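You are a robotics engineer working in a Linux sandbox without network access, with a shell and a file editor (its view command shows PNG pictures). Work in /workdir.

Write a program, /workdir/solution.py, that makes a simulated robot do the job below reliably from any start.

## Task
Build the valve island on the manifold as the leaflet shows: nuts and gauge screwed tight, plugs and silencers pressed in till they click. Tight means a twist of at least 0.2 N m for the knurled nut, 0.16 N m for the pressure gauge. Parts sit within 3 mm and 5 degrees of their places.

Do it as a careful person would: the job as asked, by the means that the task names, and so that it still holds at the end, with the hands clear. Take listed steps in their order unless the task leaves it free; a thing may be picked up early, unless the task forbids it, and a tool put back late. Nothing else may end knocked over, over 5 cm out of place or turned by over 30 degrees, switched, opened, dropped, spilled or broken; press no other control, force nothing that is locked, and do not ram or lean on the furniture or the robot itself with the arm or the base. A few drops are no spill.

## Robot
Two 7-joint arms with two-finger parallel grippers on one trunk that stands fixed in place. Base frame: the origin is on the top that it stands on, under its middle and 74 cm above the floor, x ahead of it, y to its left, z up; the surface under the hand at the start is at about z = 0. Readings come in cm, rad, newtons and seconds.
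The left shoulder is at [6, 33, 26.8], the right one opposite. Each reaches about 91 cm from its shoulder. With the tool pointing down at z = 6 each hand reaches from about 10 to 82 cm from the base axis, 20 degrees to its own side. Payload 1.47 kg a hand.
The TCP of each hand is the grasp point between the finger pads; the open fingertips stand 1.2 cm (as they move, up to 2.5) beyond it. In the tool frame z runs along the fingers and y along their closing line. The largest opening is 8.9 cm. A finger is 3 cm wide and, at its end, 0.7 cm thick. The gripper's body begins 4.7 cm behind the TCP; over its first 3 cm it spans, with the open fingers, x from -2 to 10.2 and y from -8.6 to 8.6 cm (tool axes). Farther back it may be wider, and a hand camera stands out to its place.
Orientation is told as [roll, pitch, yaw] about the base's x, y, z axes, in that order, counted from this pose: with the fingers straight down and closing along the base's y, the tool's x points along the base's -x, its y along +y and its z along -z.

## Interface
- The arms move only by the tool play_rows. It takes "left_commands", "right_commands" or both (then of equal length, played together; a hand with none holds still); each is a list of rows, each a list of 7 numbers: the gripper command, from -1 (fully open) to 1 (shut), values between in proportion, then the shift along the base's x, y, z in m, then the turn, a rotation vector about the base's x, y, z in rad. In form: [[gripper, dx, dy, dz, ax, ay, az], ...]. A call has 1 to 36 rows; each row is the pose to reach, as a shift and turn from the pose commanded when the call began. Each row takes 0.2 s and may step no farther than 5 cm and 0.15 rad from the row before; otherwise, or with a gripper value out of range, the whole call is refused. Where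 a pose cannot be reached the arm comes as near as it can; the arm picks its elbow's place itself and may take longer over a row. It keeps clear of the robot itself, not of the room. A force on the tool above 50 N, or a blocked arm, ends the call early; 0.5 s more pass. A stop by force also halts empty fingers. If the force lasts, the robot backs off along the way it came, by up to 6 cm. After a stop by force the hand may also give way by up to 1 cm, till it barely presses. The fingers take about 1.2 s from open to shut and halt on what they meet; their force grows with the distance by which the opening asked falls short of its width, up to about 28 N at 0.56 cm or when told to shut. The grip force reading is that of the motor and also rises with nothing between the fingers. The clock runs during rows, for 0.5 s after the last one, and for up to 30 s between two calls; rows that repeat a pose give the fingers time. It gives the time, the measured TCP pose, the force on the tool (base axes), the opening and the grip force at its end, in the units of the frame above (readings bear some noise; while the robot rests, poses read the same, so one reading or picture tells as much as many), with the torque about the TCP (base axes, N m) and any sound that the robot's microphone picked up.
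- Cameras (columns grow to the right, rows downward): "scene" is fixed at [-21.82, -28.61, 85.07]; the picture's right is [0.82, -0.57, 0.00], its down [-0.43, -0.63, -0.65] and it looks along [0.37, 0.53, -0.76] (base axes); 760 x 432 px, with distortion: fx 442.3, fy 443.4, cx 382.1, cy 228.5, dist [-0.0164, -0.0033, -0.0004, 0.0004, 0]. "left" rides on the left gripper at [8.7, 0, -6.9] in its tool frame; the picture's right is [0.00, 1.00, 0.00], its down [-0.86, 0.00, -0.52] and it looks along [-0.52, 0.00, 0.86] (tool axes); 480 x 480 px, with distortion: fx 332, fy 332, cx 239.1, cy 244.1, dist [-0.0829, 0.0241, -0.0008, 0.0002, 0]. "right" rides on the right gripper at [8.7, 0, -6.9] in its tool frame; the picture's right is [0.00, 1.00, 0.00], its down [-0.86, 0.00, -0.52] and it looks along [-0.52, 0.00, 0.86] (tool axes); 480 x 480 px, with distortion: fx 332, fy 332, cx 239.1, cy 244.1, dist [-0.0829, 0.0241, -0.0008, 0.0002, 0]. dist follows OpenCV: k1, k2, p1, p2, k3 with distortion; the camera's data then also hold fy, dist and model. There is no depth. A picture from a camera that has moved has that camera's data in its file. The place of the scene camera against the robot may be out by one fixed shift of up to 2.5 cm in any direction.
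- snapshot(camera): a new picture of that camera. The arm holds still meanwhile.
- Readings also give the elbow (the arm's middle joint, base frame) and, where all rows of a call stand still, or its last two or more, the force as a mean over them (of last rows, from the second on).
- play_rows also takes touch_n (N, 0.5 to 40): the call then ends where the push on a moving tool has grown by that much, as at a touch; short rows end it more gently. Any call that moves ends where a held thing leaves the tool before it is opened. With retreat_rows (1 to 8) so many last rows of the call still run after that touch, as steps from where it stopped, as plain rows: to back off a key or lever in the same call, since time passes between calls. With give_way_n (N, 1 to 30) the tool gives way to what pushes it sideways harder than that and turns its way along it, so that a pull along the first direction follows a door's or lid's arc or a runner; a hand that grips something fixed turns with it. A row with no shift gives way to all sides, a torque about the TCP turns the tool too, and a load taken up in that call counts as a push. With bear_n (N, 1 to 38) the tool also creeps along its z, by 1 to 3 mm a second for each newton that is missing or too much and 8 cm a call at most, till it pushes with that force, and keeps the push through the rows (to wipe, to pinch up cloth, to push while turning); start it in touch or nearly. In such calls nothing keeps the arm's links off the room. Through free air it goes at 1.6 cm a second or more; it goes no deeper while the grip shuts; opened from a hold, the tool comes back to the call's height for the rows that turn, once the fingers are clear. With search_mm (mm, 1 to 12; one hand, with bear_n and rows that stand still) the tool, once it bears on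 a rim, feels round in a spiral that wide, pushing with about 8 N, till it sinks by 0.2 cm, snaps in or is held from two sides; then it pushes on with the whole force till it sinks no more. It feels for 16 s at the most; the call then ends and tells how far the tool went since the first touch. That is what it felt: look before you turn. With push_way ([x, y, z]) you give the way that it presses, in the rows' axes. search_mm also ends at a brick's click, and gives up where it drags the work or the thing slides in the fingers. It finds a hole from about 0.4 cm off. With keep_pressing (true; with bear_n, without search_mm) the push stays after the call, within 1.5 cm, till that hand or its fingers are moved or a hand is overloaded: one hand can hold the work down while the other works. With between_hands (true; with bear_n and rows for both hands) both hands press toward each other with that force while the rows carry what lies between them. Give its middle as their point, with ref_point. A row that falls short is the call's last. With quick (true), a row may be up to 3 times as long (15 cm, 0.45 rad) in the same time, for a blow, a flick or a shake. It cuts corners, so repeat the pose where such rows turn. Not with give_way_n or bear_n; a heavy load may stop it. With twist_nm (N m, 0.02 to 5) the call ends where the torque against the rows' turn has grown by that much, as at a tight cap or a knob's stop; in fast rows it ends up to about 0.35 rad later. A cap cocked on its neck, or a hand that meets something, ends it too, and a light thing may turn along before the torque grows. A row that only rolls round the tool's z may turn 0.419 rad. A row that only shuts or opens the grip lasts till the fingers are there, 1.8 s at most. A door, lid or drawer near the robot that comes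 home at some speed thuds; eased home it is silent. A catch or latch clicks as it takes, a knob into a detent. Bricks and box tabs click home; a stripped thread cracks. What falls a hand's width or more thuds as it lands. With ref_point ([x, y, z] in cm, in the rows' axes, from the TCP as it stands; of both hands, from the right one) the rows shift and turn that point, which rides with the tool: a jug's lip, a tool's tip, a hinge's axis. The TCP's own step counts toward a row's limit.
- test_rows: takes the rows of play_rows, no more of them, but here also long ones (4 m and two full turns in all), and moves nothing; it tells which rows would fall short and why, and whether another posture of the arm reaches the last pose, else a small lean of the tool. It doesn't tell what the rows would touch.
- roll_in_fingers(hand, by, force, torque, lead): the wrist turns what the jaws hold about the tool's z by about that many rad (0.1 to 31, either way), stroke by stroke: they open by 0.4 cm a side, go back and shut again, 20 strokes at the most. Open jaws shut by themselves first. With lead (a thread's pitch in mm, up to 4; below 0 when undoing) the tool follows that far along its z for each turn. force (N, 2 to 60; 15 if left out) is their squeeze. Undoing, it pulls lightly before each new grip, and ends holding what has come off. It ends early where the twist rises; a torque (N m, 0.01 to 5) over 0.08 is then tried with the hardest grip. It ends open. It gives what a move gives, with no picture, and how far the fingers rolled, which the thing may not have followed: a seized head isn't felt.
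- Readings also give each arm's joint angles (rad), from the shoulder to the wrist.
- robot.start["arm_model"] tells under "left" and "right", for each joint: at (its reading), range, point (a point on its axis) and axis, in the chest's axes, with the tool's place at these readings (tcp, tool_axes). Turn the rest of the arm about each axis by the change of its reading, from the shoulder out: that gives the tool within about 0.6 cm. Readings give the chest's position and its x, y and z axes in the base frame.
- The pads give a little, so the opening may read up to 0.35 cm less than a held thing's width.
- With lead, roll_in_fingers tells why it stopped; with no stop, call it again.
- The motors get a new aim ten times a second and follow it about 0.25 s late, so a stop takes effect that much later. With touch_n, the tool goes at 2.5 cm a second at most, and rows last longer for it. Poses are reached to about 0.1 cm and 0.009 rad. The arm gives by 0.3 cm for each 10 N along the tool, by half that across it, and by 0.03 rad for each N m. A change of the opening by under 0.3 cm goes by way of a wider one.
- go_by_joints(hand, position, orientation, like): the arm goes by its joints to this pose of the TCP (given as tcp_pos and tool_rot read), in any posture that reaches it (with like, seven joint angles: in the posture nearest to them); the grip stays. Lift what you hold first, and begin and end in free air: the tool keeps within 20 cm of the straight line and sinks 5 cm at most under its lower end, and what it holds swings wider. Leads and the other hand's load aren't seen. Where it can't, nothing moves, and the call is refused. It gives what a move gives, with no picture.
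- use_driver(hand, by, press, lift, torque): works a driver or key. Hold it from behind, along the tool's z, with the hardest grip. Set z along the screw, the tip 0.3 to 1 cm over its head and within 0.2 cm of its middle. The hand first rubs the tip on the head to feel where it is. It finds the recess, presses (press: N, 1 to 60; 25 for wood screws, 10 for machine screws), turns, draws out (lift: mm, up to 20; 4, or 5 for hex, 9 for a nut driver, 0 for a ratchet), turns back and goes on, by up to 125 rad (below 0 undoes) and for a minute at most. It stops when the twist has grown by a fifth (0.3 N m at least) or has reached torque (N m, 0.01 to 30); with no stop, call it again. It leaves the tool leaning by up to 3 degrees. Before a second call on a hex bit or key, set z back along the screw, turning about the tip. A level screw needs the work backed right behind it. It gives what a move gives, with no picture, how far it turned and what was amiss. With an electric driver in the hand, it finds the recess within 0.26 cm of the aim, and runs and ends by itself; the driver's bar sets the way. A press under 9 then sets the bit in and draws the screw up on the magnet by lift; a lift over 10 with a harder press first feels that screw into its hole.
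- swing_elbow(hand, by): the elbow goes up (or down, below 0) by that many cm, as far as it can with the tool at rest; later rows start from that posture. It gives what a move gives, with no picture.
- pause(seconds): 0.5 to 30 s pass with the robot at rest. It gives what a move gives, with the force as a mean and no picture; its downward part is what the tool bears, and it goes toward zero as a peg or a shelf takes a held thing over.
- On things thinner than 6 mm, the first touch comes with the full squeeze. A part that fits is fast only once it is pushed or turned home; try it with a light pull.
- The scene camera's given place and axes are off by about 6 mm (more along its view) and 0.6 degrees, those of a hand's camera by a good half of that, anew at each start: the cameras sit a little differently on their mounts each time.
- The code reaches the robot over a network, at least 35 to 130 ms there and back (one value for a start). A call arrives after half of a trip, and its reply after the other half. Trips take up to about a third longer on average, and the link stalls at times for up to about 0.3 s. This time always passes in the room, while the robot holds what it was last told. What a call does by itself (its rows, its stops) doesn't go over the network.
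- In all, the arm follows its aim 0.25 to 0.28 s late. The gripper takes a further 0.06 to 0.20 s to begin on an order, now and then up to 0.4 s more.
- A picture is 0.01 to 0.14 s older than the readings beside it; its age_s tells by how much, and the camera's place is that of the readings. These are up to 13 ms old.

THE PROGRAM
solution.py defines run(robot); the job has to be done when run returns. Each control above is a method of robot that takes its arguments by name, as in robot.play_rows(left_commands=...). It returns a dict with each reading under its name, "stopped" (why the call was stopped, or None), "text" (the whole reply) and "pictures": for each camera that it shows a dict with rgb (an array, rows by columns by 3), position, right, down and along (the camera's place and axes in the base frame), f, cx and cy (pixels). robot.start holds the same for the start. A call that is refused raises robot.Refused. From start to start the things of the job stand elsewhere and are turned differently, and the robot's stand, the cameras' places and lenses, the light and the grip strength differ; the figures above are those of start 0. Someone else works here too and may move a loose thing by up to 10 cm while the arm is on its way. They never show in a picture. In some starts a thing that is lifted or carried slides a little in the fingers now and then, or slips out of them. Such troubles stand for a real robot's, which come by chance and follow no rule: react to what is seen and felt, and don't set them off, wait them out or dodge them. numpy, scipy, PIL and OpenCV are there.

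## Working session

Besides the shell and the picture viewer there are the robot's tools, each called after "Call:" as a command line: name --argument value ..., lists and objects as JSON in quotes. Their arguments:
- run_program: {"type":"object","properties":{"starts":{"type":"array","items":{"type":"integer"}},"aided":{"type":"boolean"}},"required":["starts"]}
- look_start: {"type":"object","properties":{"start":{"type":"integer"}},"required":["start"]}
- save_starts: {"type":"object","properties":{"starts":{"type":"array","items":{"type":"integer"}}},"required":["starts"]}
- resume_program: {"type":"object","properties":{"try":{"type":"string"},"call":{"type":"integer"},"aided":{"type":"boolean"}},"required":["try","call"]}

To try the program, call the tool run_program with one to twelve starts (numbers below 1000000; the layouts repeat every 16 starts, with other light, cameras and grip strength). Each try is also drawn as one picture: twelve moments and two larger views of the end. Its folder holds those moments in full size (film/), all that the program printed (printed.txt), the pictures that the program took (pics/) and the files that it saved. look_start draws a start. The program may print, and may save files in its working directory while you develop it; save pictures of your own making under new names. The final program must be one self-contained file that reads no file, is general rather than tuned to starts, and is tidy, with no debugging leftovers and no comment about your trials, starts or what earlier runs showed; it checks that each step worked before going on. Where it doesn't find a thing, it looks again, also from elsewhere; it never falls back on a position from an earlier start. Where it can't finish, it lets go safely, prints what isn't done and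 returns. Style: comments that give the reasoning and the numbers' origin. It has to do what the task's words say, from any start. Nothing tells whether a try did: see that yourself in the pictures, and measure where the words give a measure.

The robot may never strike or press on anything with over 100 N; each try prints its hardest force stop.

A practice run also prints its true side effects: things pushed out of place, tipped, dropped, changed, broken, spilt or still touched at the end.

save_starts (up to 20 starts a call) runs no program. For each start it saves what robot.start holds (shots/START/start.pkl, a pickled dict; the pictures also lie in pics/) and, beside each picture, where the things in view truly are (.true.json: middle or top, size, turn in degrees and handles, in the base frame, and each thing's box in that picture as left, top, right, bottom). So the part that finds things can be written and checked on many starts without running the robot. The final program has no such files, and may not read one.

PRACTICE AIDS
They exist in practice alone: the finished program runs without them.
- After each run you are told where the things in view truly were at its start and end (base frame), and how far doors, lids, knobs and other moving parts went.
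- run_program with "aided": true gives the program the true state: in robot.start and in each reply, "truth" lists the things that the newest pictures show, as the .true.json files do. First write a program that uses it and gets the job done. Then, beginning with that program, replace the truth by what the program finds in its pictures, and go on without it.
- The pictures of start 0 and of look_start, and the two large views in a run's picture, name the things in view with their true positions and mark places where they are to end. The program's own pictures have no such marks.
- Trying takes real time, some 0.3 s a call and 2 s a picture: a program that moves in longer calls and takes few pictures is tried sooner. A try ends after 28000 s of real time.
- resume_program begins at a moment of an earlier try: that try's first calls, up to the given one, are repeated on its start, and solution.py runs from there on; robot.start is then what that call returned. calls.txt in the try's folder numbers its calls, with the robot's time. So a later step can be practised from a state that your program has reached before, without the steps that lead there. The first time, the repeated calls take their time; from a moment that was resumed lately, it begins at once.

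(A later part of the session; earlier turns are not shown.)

View /tmp/a.png

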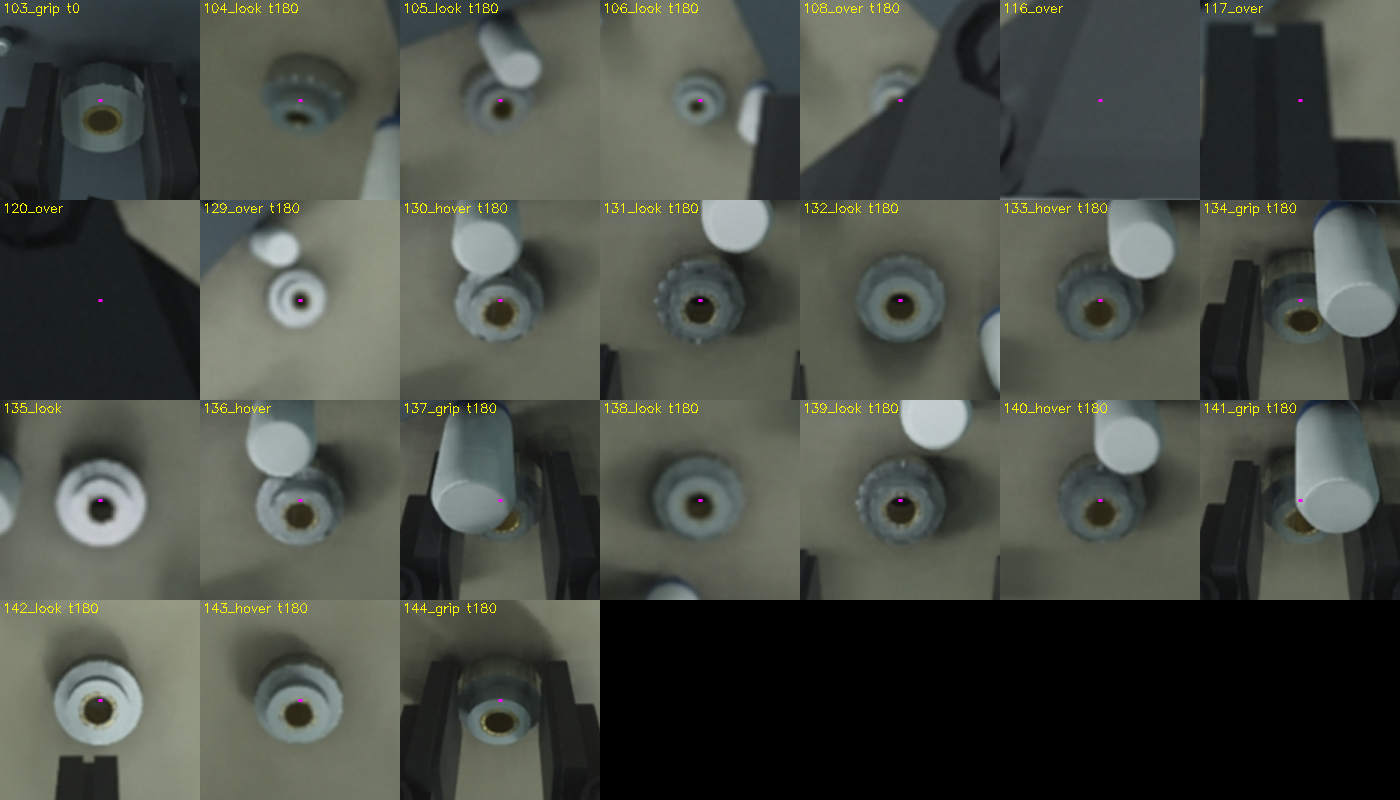

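```bash
cd /workdir; wc -l dev/src/*; cat dev/src/00_head.py dev/src/05_debug.py dev/src/10_geometry.py dev/src/33_shapes.py dev/src/35_kinds.py
```

```text
    21 dev/src/00_head.py
    29 dev/src/05_debug.py
   168 dev/src/10_geometry.py
   183 dev/src/20_arm.py
   117 dev/src/30_picture.py
    52 dev/src/32_colours.py
   151 dev/src/33_shapes.py
    63 dev/src/35_kinds.py
    99 dev/src/36_manifold.py
    62 dev/src/38_edges.py
   158 dev/src/39_match.py
   125 dev/src/40_room.py
   343 dev/src/50_motion.py
   125 dev/src/60_survey.py
   240 dev/src/70_grasps.py
   425 dev/src/80_handling.py
   314 dev/src/85_job.py
    19 dev/src/90_run.py
  2694 total
"""Builds the valve island that the leaflet shows."""
import collections
import contextlib
import functools
import itertools
import math
import re

import cv2
import numpy as np
from scipy import ndimage
from scipy.optimize import least_squares
from scipy.sparse import csgraph
from scipy.spatial import cKDTree
from scipy.spatial.transform import Rotation


class Trouble(Exception):
    """A step did not work out. Whoever catches this looks again and tries another way."""


import pickle, time, os, traceback
np.set_printoptions(precision=2, suppress=True, linewidth=200)
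_LOG = [None]; _N = [0]; _T = [0.0]; _VERBOSE = False
def log(*a):
    if _LOG[0] is None: _LOG[0] = open('log.txt', 'w')
    _LOG[0].write('%6.1f ' % _T[0] + ' '.join(('%.2f' % v) if isinstance(v, (float, np.floating)) else str(v) for v in a) + '\n'); _LOG[0].flush()
def log_reply(hand, what):
    L = hand.cell.reply; h = hand.name; _T[0] = L['time']
    extra = [l for l in L['text'].split('\n') if not l.startswith(('time', 'left_', 'right_', 'chest', 'left joints', 'right joints', 'head pan', 'stopped', 'truth'))]
    log('    ', h[0], what, L[h + '_tcp_pos'], 'err', hand.pose[:3, 3] - hand.aim[:3, 3], 'F', L[h + '_ft_force'], 'Tz', L[h + '_torque'][2], 'op', L[h + '_opening'], L[h + '_grip_force'], 'q3,7', L[h + '_joint angles'][2], L[h + '_joint angles'][6], (L['stopped'] or '')[:110], str(extra)[:300] if extra else '')
def log_picture(cell, name, reply, why, picture):
    d = {k: v for k, v in cell.reply.items() if k not in ('text', 'pictures', 'arm_model')}
    p = dict(reply['pictures'][name]); p['rgb'] = cv2.imencode('.png', p['rgb'])[1]
    d.update(truth=reply.get('truth'), pic=p, cam=name, why=why, pose=picture.pose, hold=[(h.held and KINDS.index(h.held.kind), h.hold) for h in cell.hands])
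    pickle.dump(d, open('p%03d_%s.pkl' % (_N[0], why.replace(' ', '_')), 'wb')); log('   picture', _N[0], name, why); picture.number = _N[0]; picture.truth = reply.get('truth'); _N[0] += 1
def log_pose(T):
    return '%s yaw %.1f tilt %.1f' % (T[:3, 3], math.degrees(yaw_of(T)), math.degrees(tilt_of(T)))


def log_truth(part, picture, pose=None):
    pose = part.pose if pose is None else pose
    mid = apply(pose, part.kind.shape.middle)
    near = [t for t in getattr(picture, 'truth', None) or [] if all(w in t['name'] for w in part.kind.name.split())]
    if not near: return ''
    t = min(near, key=lambda t: np.linalg.norm(mid - t['centre']))
    return 'TRUTH off %s dyaw %.1f tilt %.1f/%s' % (mid - t['centre'], math.degrees(wrap(yaw_of(pose) - math.radians(t['yaw'] + 90))), math.degrees(tilt_of(pose)), t['tilt'])
def log_plan(plan):
    if plan.hand is None: return 'no plan'
    return '%s cost %.1f w%.1f ' % (plan.hand.name, plan.cost, plan.faces.width) + ' | '.join('%.1f at %s lean %.0f open %.1f q %s' % (a.cost, a.way[0][:3, 3], math.degrees(lean_of(a.way[0])), a.opening, a.joints) for a in plan.accesses)
# --------------------------------------------------------------------------------------
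# Poses are 4 x 4 matrices, lengths are in cm and angles in rad.
# --------------------------------------------------------------------------------------
X, Y, Z = np.eye(3)
FINGERS_DOWN = np.diag([-1.0, 1.0, -1.0, 1.0])  # the tool at roll = pitch = yaw = 0


def turn(axis, angle):
    """Pose (or a stack of them) that turns about a unit axis through the origin."""
    angle = np.asarray(angle, float)[..., None, None]
    x, y, z = axis
    k = np.array([[0, -z, y, 0], [z, 0, -x, 0], [-y, x, 0, 0], [0, 0, 0, 0]], float)
    return np.eye(4) + np.sin(angle) * k + (1 - np.cos(angle)) * (k @ k)


def shift(vector):
    """Pose (or a stack of them) that shifts by a vector."""
    vector = np.asarray(vector, float)
    pose = np.tile(np.eye(4), vector.shape[:-1] + (1, 1))
    pose[..., :3, 3] = vector
    return pose


def turn_by(rotation_vector):
    angle = np.linalg.norm(rotation_vector)
    return turn(np.asarray(rotation_vector) / angle, angle) if angle > 1e-12 else np.eye(4)


def turn_about(point, rotation_vector):
    return shift(point) @ turn_by(rotation_vector) @ shift(-np.asarray(point, float))


def flat(x, y, z=0.0, yaw=0.0):
    """Pose of something that stands upright."""
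    return shift((x, y, z)) @ turn(Z, yaw)


def frame(x_axis, y_axis, z_axis, origin=(0, 0, 0)):
    pose = shift(origin)
    pose[:3, :3] = np.column_stack([x_axis, y_axis, z_axis])
    return pose


def pointing(z_axis, origin=(0, 0, 0)):
    """Some pose whose z axis lies along the given direction."""
    z_axis = unit(z_axis)
    x_axis = unit(np.cross(Y if abs(z_axis[1]) < 0.9 else X, z_axis))
    return frame(x_axis, np.cross(z_axis, x_axis), z_axis, origin)


def inverse(pose):
    return np.linalg.inv(pose)


def apply(pose, points):
    """Points (n x 3, or one) taken through a pose or through each of a stack of poses."""
    points = np.asarray(points, float)
    if points.ndim == 1:
        return pose[..., :3, :3] @ points + pose[..., :3, 3]
    return points @ np.swapaxes(pose[..., :3, :3], -1, -2) + pose[..., None, :3, 3]


def unit(vector):
    vector = np.asarray(vector, float)
    return vector / np.maximum(np.linalg.norm(vector, axis=-1, keepdims=True), 1e-12)


def wrap(angle):
    return (angle + math.pi) % (2 * math.pi) - math.pi


def yaw_of(pose):
    return math.atan2(pose[1, 0], pose[0, 0])


def tilt_of(pose):
    """Angle between a pose's z axis and the vertical."""
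    return np.arccos(np.clip(pose[..., 2, 2], -1, 1))


def lean_of(tool):
    """Angle between the fingers and straight down."""
    return math.pi - tilt_of(tool)


def difference(goal, pose):
    """Shift and rotation vector (base axes) that take a pose to the goal."""
    spin = Rotation.from_matrix(goal[..., :3, :3] @ np.swapaxes(pose[..., :3, :3], -1, -2))
    return goal[..., :3, 3] - pose[..., :3, 3], spin.as_rotvec()


def moved(pose, by=(0, 0, 0), spin=(0, 0, 0)):
    """The pose shifted, and turned about its own origin, both in base axes."""
    return shift(by) @ turn_about(pose[:3, 3], spin) @ pose


def tool_pose(position, roll=0.0, pitch=0.0, yaw=0.0):
    """Pose of the tool from its position and orientation as the robot tells them."""
    return shift(position) @ turn(Z, yaw) @ turn(Y, pitch) @ turn(X, roll) @ FINGERS_DOWN


def angles_of(tool):
    """The tool's roll, pitch and yaw, as the robot takes them."""
    yaw = yaw_of(tool @ FINGERS_DOWN)
    rest = turn(Z, -yaw) @ tool @ FINGERS_DOWN
    return [math.atan2(-rest[1, 2], rest[1, 1]), math.atan2(-rest[2, 0], rest[0, 0]), yaw]


class Solid:
    """Something to keep clear of: a box or an upright cylinder, and the gap that it is owed."""

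    def __init__(self, pose, half, gap, cylinder=False):
        self.pose, self.half, self.gap, self.cylinder = pose, np.array(half, float), gap, cylinder
        self.to_own = inverse(pose)
        extent = np.abs(pose[:3, :3]) @ self.half + gap
        self.low, self.high = pose[:3, 3] - extent, pose[:3, 3] + extent

    @classmethod
    def between(cls, low, high, gap, pose=np.eye(4), cylinder=False):
        low, high = np.array(low, float), np.array(high, float)
        return cls(pose @ shift((low + high) / 2), (high - low) / 2, gap, cylinder)

    @classmethod
    def capsule(cls, a, b, radius):
        a, b = np.array(a, float), np.array(b, float)
        return cls(pointing(b - a, (a + b) / 2), (0, 0, np.linalg.norm(b - a) / 2), radius)

    def distance(self, points):
        """How far the points are outside the solid and its gap; below 0 within."""
        own = np.abs(self.to_own[:3, :3] @ points.reshape(-1, 3).T + self.to_own[:3, 3:])
        beyond = own - self.half[:, None]
        if self.cylinder:
            beyond = np.array([np.sqrt(own[0] ** 2 + own[1] ** 2) - self.half[0], beyond[2]])
        outside = np.sqrt((np.maximum(beyond, 0) ** 2).sum(0))
        return (outside + np.minimum(beyond.max(0), 0) - self.gap).reshape(points.shape[:-1])


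AMPLE = 3.0  # more clearance than this makes no difference to a choice


def clearance(centres, radii, solids):
    """Least distance from each of n sets of balls (n x m x 3) to the solids, AMPLE at most."""
    least = np.full(len(centres), AMPLE)
    if not len(centres):
        return least
    # Only those sets, and those of their balls, whose bounding boxes come near a solid count.
    lows, highs = np.array([(solid.low, solid.high) for solid in solids]).transpose(1, 0, 2)[..., None]
    by_axis = np.ascontiguousarray(centres.transpose(2, 0, 1))
    near_balls, near_sets = (
        ((by_axis.max(axis) + reach > lows) & (by_axis.min(axis) - reach < highs)).all(1)
        for axis, reach in ((1, radii + AMPLE), (2, radii.max() + AMPLE)))
    for i in np.flatnonzero(near_balls.any(1) & near_sets.any(1)):
        sets, balls = near_sets[i], near_balls[i]
        distances = solids[i].distance(centres[sets][:, balls]) - radii[balls]
        least[sets] = np.minimum(least[sets], distances.min(1))
    return least


def balls_along(a, b, radius):
    """Rows [x, y, z, radius] of balls that fill a capsule to within a seventh of its radius."""
    count = math.ceil(np.linalg.norm(np.subtract(b, a)) / radius) + 1
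    return np.column_stack([np.linspace(a, b, count), np.full(count, radius)])


def moved_balls(pose, balls):
    return np.column_stack([apply(pose, balls[:, :3]), balls[:, 3]])


# --------------------------------------------------------------------------------------
# What the things look like. All sizes are measured off close, calibrated pictures.
# --------------------------------------------------------------------------------------
class Prism:
    """A convex piece of a thing: a polygon drawn out along the z axis of a pose."""

    def __init__(self, material, pose, polygon, length, rounding=0.0):
        self.material, self.length, self.rounding = material, length, rounding
        self.base, self.axis = pose[:3, 3], pose[:3, 2]
        bottom = apply(pose, np.column_stack([polygon, np.zeros(len(polygon))]))
        top = bottom + length * self.axis
        self.corners = np.vstack([bottom, top])
        self.round = len(polygon) > 8
        along = np.roll(bottom, -1, 0) - bottom
        sides = unit(np.cross(along, self.axis))
        # An edge: its start, its run, the normals of its two faces, and whether it is sharp.
        self.edges = []
        for low, high, run, side, last in zip(bottom, top, along, sides, np.roll(sides, 1, 0)):
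            self.edges.append((high, run, self.axis, side if length else self.axis, True))
            if length:
                self.edges.append((low, run, -self.axis, side, True))
                self.edges.append((low, high - low, last, side, not self.round))


def rod(material, base, axis, length, diameter, sides=28, rounding=0.0):
    angles = 2 * math.pi * np.arange(sides) / sides
    polygon = diameter / 2 * np.column_stack([np.cos(angles), np.sin(angles)])
    return Prism(material, pointing(axis, base), polygon, length, rounding)


def block(material, base, axis, length, width, depth, rounding=0.0):
    polygon = np.array([(-1, -1), (1, -1), (1, 1), (-1, 1)]) * (width / 2, depth / 2)
    return Prism(material, pointing(axis, base), polygon, length, rounding)


class Shape:
    """A body, and pieces or flat marks that stand on its faces or on one another."""

    def __init__(self, *prisms, spacing=0.25):
        self.prisms = prisms
        self.materials = np.array([MATERIAL[prism.material] for prism in prisms])
        self.marks = np.array([not prism.length and np.ptp(prism.corners, axis=0).max() < 1.5
                               for prism in prisms])
        self.corners = np.vstack([prism.corners for prism in prisms])
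        # About the most that each material can show of itself, in cm2.
        self.areas = np.bincount(self.materials, [np.sort(np.ptp(prism.corners, axis=0))[1:].prod()
                                                  * (1.4 if prism.length else 0.8) for prism in prisms], UNKNOWN)
        self.middle = (self.corners.min(0) + self.corners.max(0)) / 2
        self.radius = np.linalg.norm(self.corners - self.middle, axis=1).max()
        rows = []
        for index, prism in enumerate(prisms):
            for start, run, one, other, sharp in prism.edges:
                length = np.linalg.norm(run)
                count = math.ceil(length / spacing)
                for part in (np.arange(count) + 0.5) / count:
                    rows.append((start + part * run, run / length, one, other, sharp,
                                 prism.rounding, length / count, index))
        (self.points, self.runs, self.normals, self.other_normals, self.sharp, self.roundings,
         self.lengths, self.owners) = (np.array(column) for column in zip(*rows))
        # A large thing may reach behind the camera, so its outline needs points all along.
        outlines = [np.vstack([prism.corners, self.points[(self.owners == index) & (self.radius > 10)]])
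                    for index, prism in enumerate(prisms)]
        self.outlines, self.first = np.vstack(outlines), np.cumsum([0] + [len(o) for o in outlines])

    def order(self, eye):
        """The prisms from back to front, for an eye given in the shape's own frame."""
        rest = range(1, len(self.prisms))
        front = [i for i in rest if (eye - self.prisms[i].base) @ self.prisms[i].axis > 0]
        return [i for i in reversed(rest) if i not in front and self.prisms[i].length] + [0] + front

    def paint(self, canvas, pose, picture, values, corner=(0, 0), scale=1.0):
        """Paints each prism's value where it shows. The canvas may be a scaled cut-out."""
        points = apply(pose, self.outlines)
        ahead = (points - picture.eye) @ picture.pose[:3, 2] > 0.5
        pixels = np.round((picture.project(points) - corner) * scale * 8).astype(np.int32)
        for i in self.order(apply(inverse(pose), picture.eye)):
            own = slice(*self.first[i:i + 2])
            if ahead[own].any():
                cv2.fillConvexPoly(canvas, cv2.convexHull(pixels[own][ahead[own]]), int(values[i]), shift=3)

    def edges(self, pose, picture):
        """Points on the edges that the picture should show, their directions and lengths."""
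        eye = apply(inverse(pose), picture.eye)
        sight = unit(eye - self.points)
        one, other = ((normals * sight).sum(1) > 0 for normals in (self.normals, self.other_normals))
        outline = one != other
        # A rounded edge shows where the sight grazes it, or else halfway round.
        corner = self.normals + self.other_normals
        corner /= (corner * self.normals).sum(1, keepdims=True)
        grazed = unit(np.cross(self.runs, sight))
        grazed *= np.sign((grazed * corner).sum(1, keepdims=True))
        outward = np.where(outline[:, None], grazed, unit(corner))
        points = apply(pose, self.points + self.roundings[:, None] * (outward - corner))
        order = self.order(eye)
        depth = np.zeros(len(self.prisms), int)
        depth[order] = 1 + np.arange(len(order))
        canvas = np.zeros_like(picture.clear)
        self.paint(canvas, pose, picture, depth)
        pixels = picture.project(points)
        keep = (outline | (one & self.sharp)) & picture.shows(pixels)
        keep &= sample(canvas, np.round(pixels)) <= depth[self.owners]
        return points[keep], self.runs[keep] @ pose[:3, :3].T, self.lengths[keep]


# A part's frame: upright as it is fitted, the origin under its body, x away from the robot.
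def valve_shape(colour):
    return Shape(block(colour, (0, 0, 0), Z, 2.98, 8.36, 2.56, rounding=0.07),
                 rod("hole", (2.4, 0, 2.98), Z, 0, 0.92), rod("hole", (2.4, 0, 0), -Z, 0, 0.92),
                 rod("grey", (0.4, 0, 2.98), Z, 0.42, 0.46),
                 *(rod("black", (-4.18, 0, z), -X, 0.46, 0.87) for z in (0.8, 2.2)))


COIL_SHAPE = Shape(block("black", (0, 0, 0), Z, 2.75, 7.58, 2.79),
                   rod("hole", (2.2, 0, 2.75), Z, 0, 0.86), rod("hole", (2.2, 0, 0), -Z, 0, 0.86),
                   block("hole", (-2.4, 0, 2.75), Z, 0, 0.88, 1.27),
                   *(block("label", (1.0, y, 1.4), y * Y, 0, 1.0, 3.05) for y in (-1.4, 1.4)))
PLUG_SHAPE = Shape(block("grey", (0, 0, 0.78), Z, 2.39, 2.4, 2.2, rounding=0.19),
                   block("black", (0, 0, 0.78), -Z, 0.78, 0.75, 1.15),
                   rod("black", (-1.2, 0, 2.0), -X, 1.07, 1.39, sides=6),
                   rod("orange", (0, 0, 3.17), Z, 0, 0.58))
NUT_SHAPE = Shape(rod("steel", (0, 0, 0.5), Z, 1.1, 2.64), rod("metal", (0, 0, 0.5), -Z, 0, 2.64),
                  rod("steel", (0, 0, 0.5), -Z, 0.5, 1.6), rod("brass", (0, 0, 0), -Z, 0, 1.16),
                  *(rod(material, (0, 0, 1.6), Z, 0, diameter)
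                    for material, diameter in (("metal", 2.64), ("brass", 1.16), ("brass", 0.82))))
SILENCER_SHAPE = Shape(rod("white", (0, 0, 1.73), Z, 2.45, 1.6), rod("white", (0, 0, 4.18), Z, 0.28, 1.34),
                       rod("navy", (0, 0, 1.73), -Z, 0.35, 1.6), rod("navy", (0, 0, 1.38), -Z, 1.38, 0.74))
GAUGE_SHAPE = Shape(rod("black", (0, 0, 1.92), Z, 1.96, 4.2, rounding=0.17),
                    rod("white", (0, 0, 3.88), Z, 0, 3.88), rod("brass", (0, 0, 1.92), -Z, 0.72, 1.4),
                    rod("brass", (0, 0, 1.2), -Z, 1.2, 0.96))

MANIFOLD_TOP = 2.8
STATIONS = (8.4, 2.8, -2.8, -8.4)
STUD_X, STUD_TOP = 2.4, 9.8
PORTS = [(x, y) for y in STATIONS for x in (-1.2, 0, 1.2)]
SILENCER_HOLES = [(2.6, 14.8), (-2.6, 14.8)]
GAUGE_HOLE = (0, -15.0)


MANIFOLD_SHAPE = Shape(block("metal", (0, -0.2, 0), Z, MANIFOLD_TOP, 10.4, 35.6),
                       *(block("metal", (0, y - 0.2, 0.3), y * Y, 2.4, 0.6, 3.8) for y in (-17.8, 17.8)),
                       *(rod("steel", (STUD_X, y, MANIFOLD_TOP), Z, 7.0, 0.8) for y in STATIONS),
                       *(rod("steel", (x, y, MANIFOLD_TOP), Z, 0, 1.1)
                         for x, y in PORTS + SILENCER_HOLES + [GAUGE_HOLE]), spacing=1.0)
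PLATE_TOP = 2.0
PLATE_SHAPE = Shape(block("black", (0, 0, 0), Z, PLATE_TOP, 19.0, 21.0),
                    block("plate", (0, 0, PLATE_TOP), Z, 0, 19.0, 21.0), spacing=1.0)
CARD = turn(Y, 0.52)  # the leaflet leans back from its lower edge
LEAFLET_SHAPE = Shape(Prism("paper", frame(X, Z, -Y, (0, 21.3, 0)),
                            np.array([(0, 0), (19.3, 0), 30.2 * CARD[::2, 2]]), 42.6), spacing=1.5)


# --------------------------------------------------------------------------------------
# The parts
# --------------------------------------------------------------------------------------
def leaning(angle):
    """Which way is down, in its own frame, for a part that has tipped toward its x."""
    return math.sin(angle) * X - math.cos(angle) * Z


class Kind:
    """A kind of part: its looks, and the ways in which it can lie (upright first, then on end)."""

    def __init__(self, name, shape, count, downs, round_=False, contrast=1.0):
        self.name, self.shape, self.count, self.round = name, shape, count, round_
        self.contrast = contrast  # how well its colours stand out, as against the other kinds'
        self.rests = []
        for down in [-Z] + downs:
            pose = np.eye(4)
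            pose[:3, :3] = Rotation.align_vectors([-Z], [down])[0].as_matrix()
            self.rests.append(shift((0, 0, -apply(pose, shape.corners)[:, 2].min())) @ pose)
        self.guesses = [turn(Z, self.yaws(rest, 24)) @ rest for rest in self.rests]
        low, size = shape.corners.min(0), np.ptp(shape.corners, axis=0)
        counts = np.ceil(size / 1.8).astype(int)
        centres = low + (np.indices(counts).reshape(3, -1).T + 0.5) * size / counts
        self.balls = np.insert(centres, 3, 0.4 * np.linalg.norm(size / counts), axis=1)

    def yaws(self, pose, count):
        """Turns about the vertical that make a difference to a part that lies like this."""
        return [0.0] if self.round and abs(pose[2, 2]) > 0.99 else np.arange(count) * math.tau / count

    def solid(self, pose, gap):
        corners = self.shape.corners
        return Solid.between(corners.min(0), corners.max(0), gap, pose, cylinder=self.round)


BLUE_VALVE, GOLD_VALVE = (Kind(f"{colour} valve", valve_shape(colour), 2, [X, Y, -Y, leaning(-3.03)])
                          for colour in ("blue", "gold"))
COIL = Kind("coil", COIL_SHAPE, 4, [X, Y, -Y, -X, Z])
GAUGE = Kind("gauge", GAUGE_SHAPE, 1, [X, Z, leaning(0.92)], round_=True)
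PLUG = Kind("plug", PLUG_SHAPE, 4, [X, Y, -Y, Z, -X, leaning(-0.63), leaning(0.75)])
SILENCER = Kind("silencer", SILENCER_SHAPE, 2, [X, Z], round_=True)
NUT = Kind("nut", NUT_SHAPE, 4, [X, Z], round_=True, contrast=0.3)
KINDS = (BLUE_VALVE, GOLD_VALVE, COIL, GAUGE, PLUG, SILENCER, NUT)


class Part:
    """A part where it was last seen or left."""

    def __init__(self, kind, pose, sharpness=0.0):
        self.kind, self.pose = kind, pose
        self.sharpness = sharpness  # pixels to the cm of the picture that the pose comes from
        self.fitted = False
        self.moves = 0  # how often it has been set down elsewhere
        self.in_the_way = False  # whether it has to be moved before the building goes on

    @property
    def middle(self):
        return apply(self.pose, self.kind.shape.middle)

    def solid(self):
        """A pose is good to about three pixels."""
        return self.kind.solid(self.pose, 0.15 if self.fitted else min(3 / max(self.sharpness, 1), 0.6))
```

```bash
cd /workdir; cat dev/src/85_job.py dev/src/90_run.py
```

```text
# --------------------------------------------------------------------------------------
# The job
# --------------------------------------------------------------------------------------
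def leaflet_seats(manifold):
    """The 19 places in the leaflet's order; stations count from the silencers' end."""
    valves = (BLUE_VALVE, GOLD_VALVE, GOLD_VALVE, BLUE_VALVE)
    # Each layer of a station: its kinds, its x and z, and the seat's depth and entry.
    layers = ((valves, 0.0, MANIFOLD_TOP, 7.1, 0.9), ((COIL,) * 4, 0.2, 5.8, 4.1, 0.9),
              ((NUT,) * 4, STUD_X, 8.6, 1.3, 0.4), ((PLUG,) * 4, -2.2, 7.82, 0.77, 0.26))
    seats = [Seat(f"{kind.name} of station {number}", kind, manifold @ flat(x, y, z), *heights)
             for kinds, x, z, *heights in layers
             for number, (kind, y) in enumerate(zip(kinds, STATIONS), 1)]
    seats += [Seat(f"{name} silencer", SILENCER, manifold @ flat(*hole, 1.42), 1.38, 0.5)
              for name, hole in zip(("far", "near"), SILENCER_HOLES)]
    return seats + [Seat("gauge", GAUGE, manifold @ flat(*GAUGE_HOLE, 1.7), 1.1, 0.33)]


def pick_site(part):
    return Site(same_poses(part.kind, part.pose), 1.2, 7.0, margins=(1.2, 0.6))


class Job:
    def __init__(self, cell):
        self.cell, self.room = cell, cell.room
        self.seats = leaflet_seats(cell.room.manifold)
        self.views = []  # (hand, point, picture) of the last close looks

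    def build(self):
        self.mark_hemmed_in()
        for seat in self.seats:
            self.fill(seat)

    def fill(self, seat):
        """Takes one step after another from how things stand, till the seat's part is in place."""
        troubles = []
        for hand in self.cell.hands:
            hand.shunned.clear()
        log('SEAT', seat.name)  #DBG
        for _ in range(80):
            try:
                holder = next((hand for hand in self.cell.hands if hand.held is not None), None)
                if self.cell.lost:
                    self.recover(seat, *self.cell.lost.pop())
                elif holder is not None:
                    self.deliver(holder, seat)
                elif seat.part is None:
                    self.fetch(seat)
                else:
                    self.finish(seat)
            except Trouble as trouble:
                troubles.append(trouble)
                log('TROUBLE', trouble)  #DBG
            if seat.done:
                return
            if len(troubles) > 14:
                break
        raise Trouble(f"gave up on the {seat.name}" + "".join(f": {last}" for last in troubles[-1:]))

    def put_away(self):
        """Sets down whatever the hands still hold."""
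        for hand in self.cell.hands:
            hand.sure = False
            for _ in range(4):
                with contextlib.suppress(Trouble):
                    if hand.held is not None:
                        self.deliver(hand, self.seats[0])

    # ---- choosing ----

    def mark_hemmed_in(self):
        """Marks the parts that the growing island would put out of reach before their turn."""
        for part in self.room.parts:
            turn_comes = [seat.kind for seat in self.seats].index(part.kind)
            if turn_comes > 1 and np.abs(apply(inverse(self.room.manifold), part.middle)[0]) < 16:
                solids = self.room.solids(self.room.parts)
                island = [seat.kind.solid(seat.pose, 0.15) for seat in self.seats[:turn_comes + 3]]
                now, later = (plan_grasp(self.cell.hands, part.kind, grasps_for(part.kind),
                                         [pick_site(part)], solids + more).cost for more in ([], island))
                part.in_the_way = later > max(now + 2, 7)
                log('   hemmed', part.kind.name, part.middle, now, later, part.in_the_way)  #DBG

    def spot(self, hand, seat, part, rest):
        """A site on the open table where this hand can leave a part for a hand that can fit it."""
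        def off_best_reach(points, hand):
            return np.maximum(np.abs(np.linalg.norm(points - hand.arm.foot, axis=-1) - 43) - 8, 0)

        kind, goal = part.kind, seat.pose[:3, 3]
        points = np.mgrid[10:62:2, -80:80:2, 1:2].reshape(3, -1).T
        points = points[self.room.on_table(points, 8)]
        free = np.min([solid.distance(points) for solid in self.room.solids([part]) + COLUMNS
                       if solid.high[2] > 0.5], 0)
        fitter = min(self.cell.hands, key=lambda hand: off_best_reach(goal, hand))
        if part.moves % 3 != 2 and off_best_reach(goal, hand) < 12:
            fitter = hand
        merit = np.minimum(free, 12) - 0.25 * (off_best_reach(points, hand) + off_best_reach(points, fitter))
        merit[free < kind.shape.radius + 0.5] = -np.inf
        places = []
        for _ in range(3):
            point = points[merit.argmax()]
            merit[np.linalg.norm(points - point, axis=1) < 8] = -np.inf
            for yaw in kind.yaws(rest, 8):
                pose = turn(Z, yaw) @ rest
                pose = moved(pose, (point - apply(pose, kind.shape.middle)) * (1, 1, 0))
                places.append(same_poses(kind, pose))
        return Site(np.concatenate(places), 1.2, 7.0)

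    def stage(self, hand, seat, part, rest):
        """Where to set a part down in one of its ways of lying, and what it then costs to go on.

        Unless it is upright, only a leaning grasp takes it further: it has to lie so that the
        hand has room for that.
        """
        site = self.spot(hand, seat, part, rest)
        if rest is part.kind.rests[0]:
            return site, 9
        options = [(None, np.inf)]
        for extra, onward in ((9, seat.site), (16, self.spot(hand, seat, part, part.kind.rests[0]))):
            plan = plan_grasp(self.cell.hands, part.kind, grasps_for(part.kind), [site, onward],
                              self.room.solids([part]))
            if plan is not NO_PLAN:
                options.append((Site(plan.accesses[0].place[None], 1.2, 7.0), extra + plan.cost / 2))
        return min(options, key=lambda option: option[1])

    def plan(self, hands, part, seat):
        """How to get a part, loose or held, to its seat; and whether that goes directly.

        If not, it is first set down in the open: upright if it can be, or else on end or as it lies.
        """
        kind, solids = part.kind, self.room.solids([part])
        if hands[0].held is part:
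            sites = []
            grasps = Grasps([inverse(hands[0].hold)], [hands[0].faces], [0], [0], leeway=-0.08)
        else:
            sites = [pick_site(part)]
            grasps = grasps_for(kind)
        best = direct = NO_PLAN
        if kind is seat.kind and (hands[0].sure or sites):
            best = direct = plan_grasp(hands, kind, grasps, sites + [seat.site], solids)
        own_seat = next(seat for seat in self.seats if seat.kind is kind and not seat.done)
        lying = max(kind.rests, key=lambda rest: rest[2, :3] @ part.pose[2, :3])
        for rest, hand in itertools.product(kind.rests[:2] + [lying], hands):
            wear = 8 * part.moves  # moving a part about again and again leads nowhere
            if best.cost < wear + (9 if rest is kind.rests[0] else 13):
                continue
            anywhere = plan_grasp([hand], kind, grasps, sites + [self.spot(hand, own_seat, part, rest)], solids)
            if anywhere is NO_PLAN:
                continue
            site, extra = self.stage(hand, own_seat, part, rest)
            plan = NO_PLAN if site is None else plan_grasp([hand], kind, grasps, sites + [site], solids)
            if plan is NO_PLAN:
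                plan, extra = anywhere, 30
            if plan.cost + extra + wear < best.cost:
                best = plan._replace(cost=plan.cost + extra + wear)
        log('   plan', kind.name, part.middle, 'tilt %.0f' % math.degrees(tilt_of(part.pose)), 'sharp %.0f' % part.sharpness, 'direct' if best is direct else 'RESTAGE', log_plan(best))  #DBG
        return best, best is direct

    # ---- looking ----

    def look_at(self, point, distance, afresh=()):
        """Pictures a place with the hand that is better placed for it."""
        hands = sorted(self.cell.hands, key=lambda hand: abs(np.linalg.norm(point - hand.arm.foot) - 38))
        for hand in hands:
            try:
                picture = hand.view(point, distance, leans=(-0.3, 0, -0.54, -0.8, 0.3, -1.1),
                                    unlike=self.last_views(hand, point), why="look")
            except Trouble:
                if hand is hands[-1]:
                    raise
            else:
                self.views = self.views[-2:] + [(hand, point, picture)]
                self.room.observe(picture, afresh)
                return picture

    def last_views(self, hand, point):
        return [picture for other, place, picture in self.views
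                if other is hand and np.linalg.norm(place - point) < 3]

    def look_closely(self, part):
        """Looks at a part from up to three sides till it shows sharply; else it isn't there."""
        for distance in (17, 20, 24):
            self.look_at(part.middle, distance, [part])
            if part not in self.room.parts or part.sharpness >= SHARP:
                return
        self.room.parts.remove(part)

    def loose(self, kind):
        return [part for part in self.room.parts if part.kind is kind and not part.fitted]

    def search(self, kind):
        for _, picture in self.cell.sweep():
            self.room.observe(picture)
            if self.loose(kind):
                return
        raise Trouble(f"no loose {kind.name} is to be seen")

    # ---- the steps ----

    def fetch(self, seat):
        """Goes for the part that is easiest to bring to a seat, and takes it if it is as expected."""
        parts = [part for part in self.room.parts if part.in_the_way] or self.loose(seat.kind)
        if not parts:
            return self.search(seat.kind)
        options = []
        for part in sorted(parts, key=lambda part: (-part.moves, tilt_of(part.pose), -part.sharpness)):
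            options.append((*self.plan(self.cell.hands, part, seat), part))
            if options[-1][0].cost < 3.5:
                break
        plan, direct, part = min(options, key=lambda option: option[0].cost)
        if not direct or plan is NO_PLAN:
            blurred = [part for part in parts if part.sharpness < SHARP]
            if blurred:
                return self.look_closely(blurred[0])
        if plan is NO_PLAN:
            plan = plan_shove(self.cell, part)
            log('   shove', part.kind.name, part.middle, log_plan(plan))  #DBG
            if plan is NO_PLAN:
                part.in_the_way = False
                raise Trouble(f"no hand gets at a {part.kind.name}")
            shove(part, plan)
            return self.look_at(part.middle, 28)

        hand = plan.hand
        approach(hand, plan.accesses[0])
        picture = hand.look("hover")
        self.room.observe(picture, [part])
        log('   seen', part in self.room.parts, 'sharp %.0f' % part.sharpness, log_truth(part, picture))  #DBG
        if part not in self.room.parts:
            return self.look_at(part.middle, 34)  # it can't have been moved far
        if part.sharpness < SHARP:
            return self.look_closely(part)
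        plan, _ = self.plan([hand], part, seat)
        if plan is not NO_PLAN:
            access = plan.accesses[0]
            by, spin = difference(access.way[-1], hand.aim)
            if (np.linalg.norm(by) < 2.5 and np.linalg.norm(spin) < 0.3
                    and np.abs(access.joints - hand.joints).max() < 0.5):
                hand.grip(access.opening)
                hand.line(access.way[-1])
                try:
                    take(hand, part, plan)
                except Trouble:
                    if part in self.room.parts:  # it may have been moved at the last moment
                        self.look_at(part.middle, 30, [part])
                    raise

    def deliver(self, hand, seat):
        """Brings the held part to its seat, or to where it can be taken better."""
        plan, direct = self.plan([hand], hand.held, seat)
        if plan is NO_PLAN:
            raise Trouble(f"there is no place for the {hand.held.kind.name} as it is held")
        access = plan.accesses[0]
        approach(hand, access)
        if not direct:
            set_down(hand, access)
        elif not follow_slip(hand):
            Insertion(hand, seat, access).run()

    def recover(self, seat, kind, point):
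        """Looks for a part that has got away. It may have dropped into its seat."""
        known = len(self.loose(kind))
        for distance in (30, 40, 52):
            picture = self.look_at(point * (1, 1, 0), distance)
            if len(self.loose(kind)) > known:
                return
            if kind is seat.kind and np.linalg.norm((point - seat.pose[:3, 3])[:2]) < 5:
                if self.shows(seat, picture, 0.7):
                    seat.part = Part(kind, seat.pose)
                    seat.part.fitted = seat.suspect = True
                    return self.room.parts.append(seat.part)

    @staticmethod
    def shows(seat, picture, within):
        """Whether a picture shows a seat's part within so many cm of its place."""
        freedom = np.diag([0.1, 0.1, 0.3, 0.02, 0.02, 0.03])
        pose, support = fit_edges(seat.kind.shape, seat.pose, [picture], freedom, reaches=(8, 5, 3, 2, 2))
        by, spin = difference(pose, seat.pose)
        log('   SEATED', seat.name, 'support %.2f' % support, by, spin, log_truth(Part(seat.kind, seat.pose), picture))  #DBG
        return support > 0.42 and np.linalg.norm(by) < within and np.linalg.norm(spin) < 0.07

    def finish(self, seat):
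        """One step toward a part that is fast in its seat and known to be in its place. Where a
        picture doesn't show that, the fingertips have the last word."""
        hand = min(self.cell.hands, key=lambda hand: hand.parked)
        if seat.fast and self.shows(seat, hand.look("seated"), 0.27):
            seat.done = True
        elif seat.kind in TIGHT and not seat.fast and not seat.suspect:
            seat.fast = Screwing(self.cell, seat).run()
            seat.suspect = False
        else:
            self.feel(seat)

    def feel(self, seat):
        """Presses on a seat's part and acts on the height at which that stands."""
        height, part = press(self.cell, seat), seat.part
        seat.done = abs(height) < 0.12 and (seat.fast or seat.kind not in TIGHT)
        if seat.done:
            return
        seat.fast = seat.suspect = False
        if height < -0.3:
            seat.part = None
            self.room.parts.remove(part)
            self.cell.lost.append((seat.kind, seat.pose[:3, 3]))
        elif seat.kind not in TIGHT or height > seat.depth - seat.entry:
            # It is taken out to be put in anew.
            site = Site(same_poses(seat.kind, moved(seat.pose, height * Z)), seat.site.rise - height, 4.0)
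            plan = plan_grasp(self.cell.hands, seat.kind, grasps_for(seat.kind), [site, seat.site],
                              self.room.solids([part]))
            if plan is not NO_PLAN:
                approach(plan.hand, plan.accesses[0])
                take(plan.hand, part, plan)
                seat.part, part.fitted = None, False
        raise Trouble(f"the top of the {seat.name} was {height:.1f} cm off its height")


def run(robot):
    cell, job = Cell(robot), None
    pickle.dump(dict(robot.start), open('start.pkl', 'wb'))  #DBG
    try:
        cell.survey()
        R = cell.room; pickle.dump((R.manifold, R.plate, R.leaflet, R.low, R.high, R.right_limit, {h.name: h.mount for h in cell.hands}), open('room.pkl', 'wb')); log('SURVEY', [sum(p.kind is k for p in R.parts) for k in KINDS])  #DBG
        job = Job(cell)
        job.build()
        print("The valve island is built.")
    except (Trouble, robot.Refused) as trouble:
        undone = [seat.name for seat in job.seats if not seat.done] if job else ["all of it"]
        print(f"Stopped, {trouble}. Not done: {', '.join(undone)}.")
        if job:
            job.put_away()
    except Exception: log(traceback.format_exc()); print(traceback.format_exc()[-600:])  #DBG
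    for hand in cell.hands:
        with contextlib.suppress(Trouble):
            hand.park()
    print("done", job and sum(seat.done for seat in job.seats), cell.reply["time"])  #DBG
```

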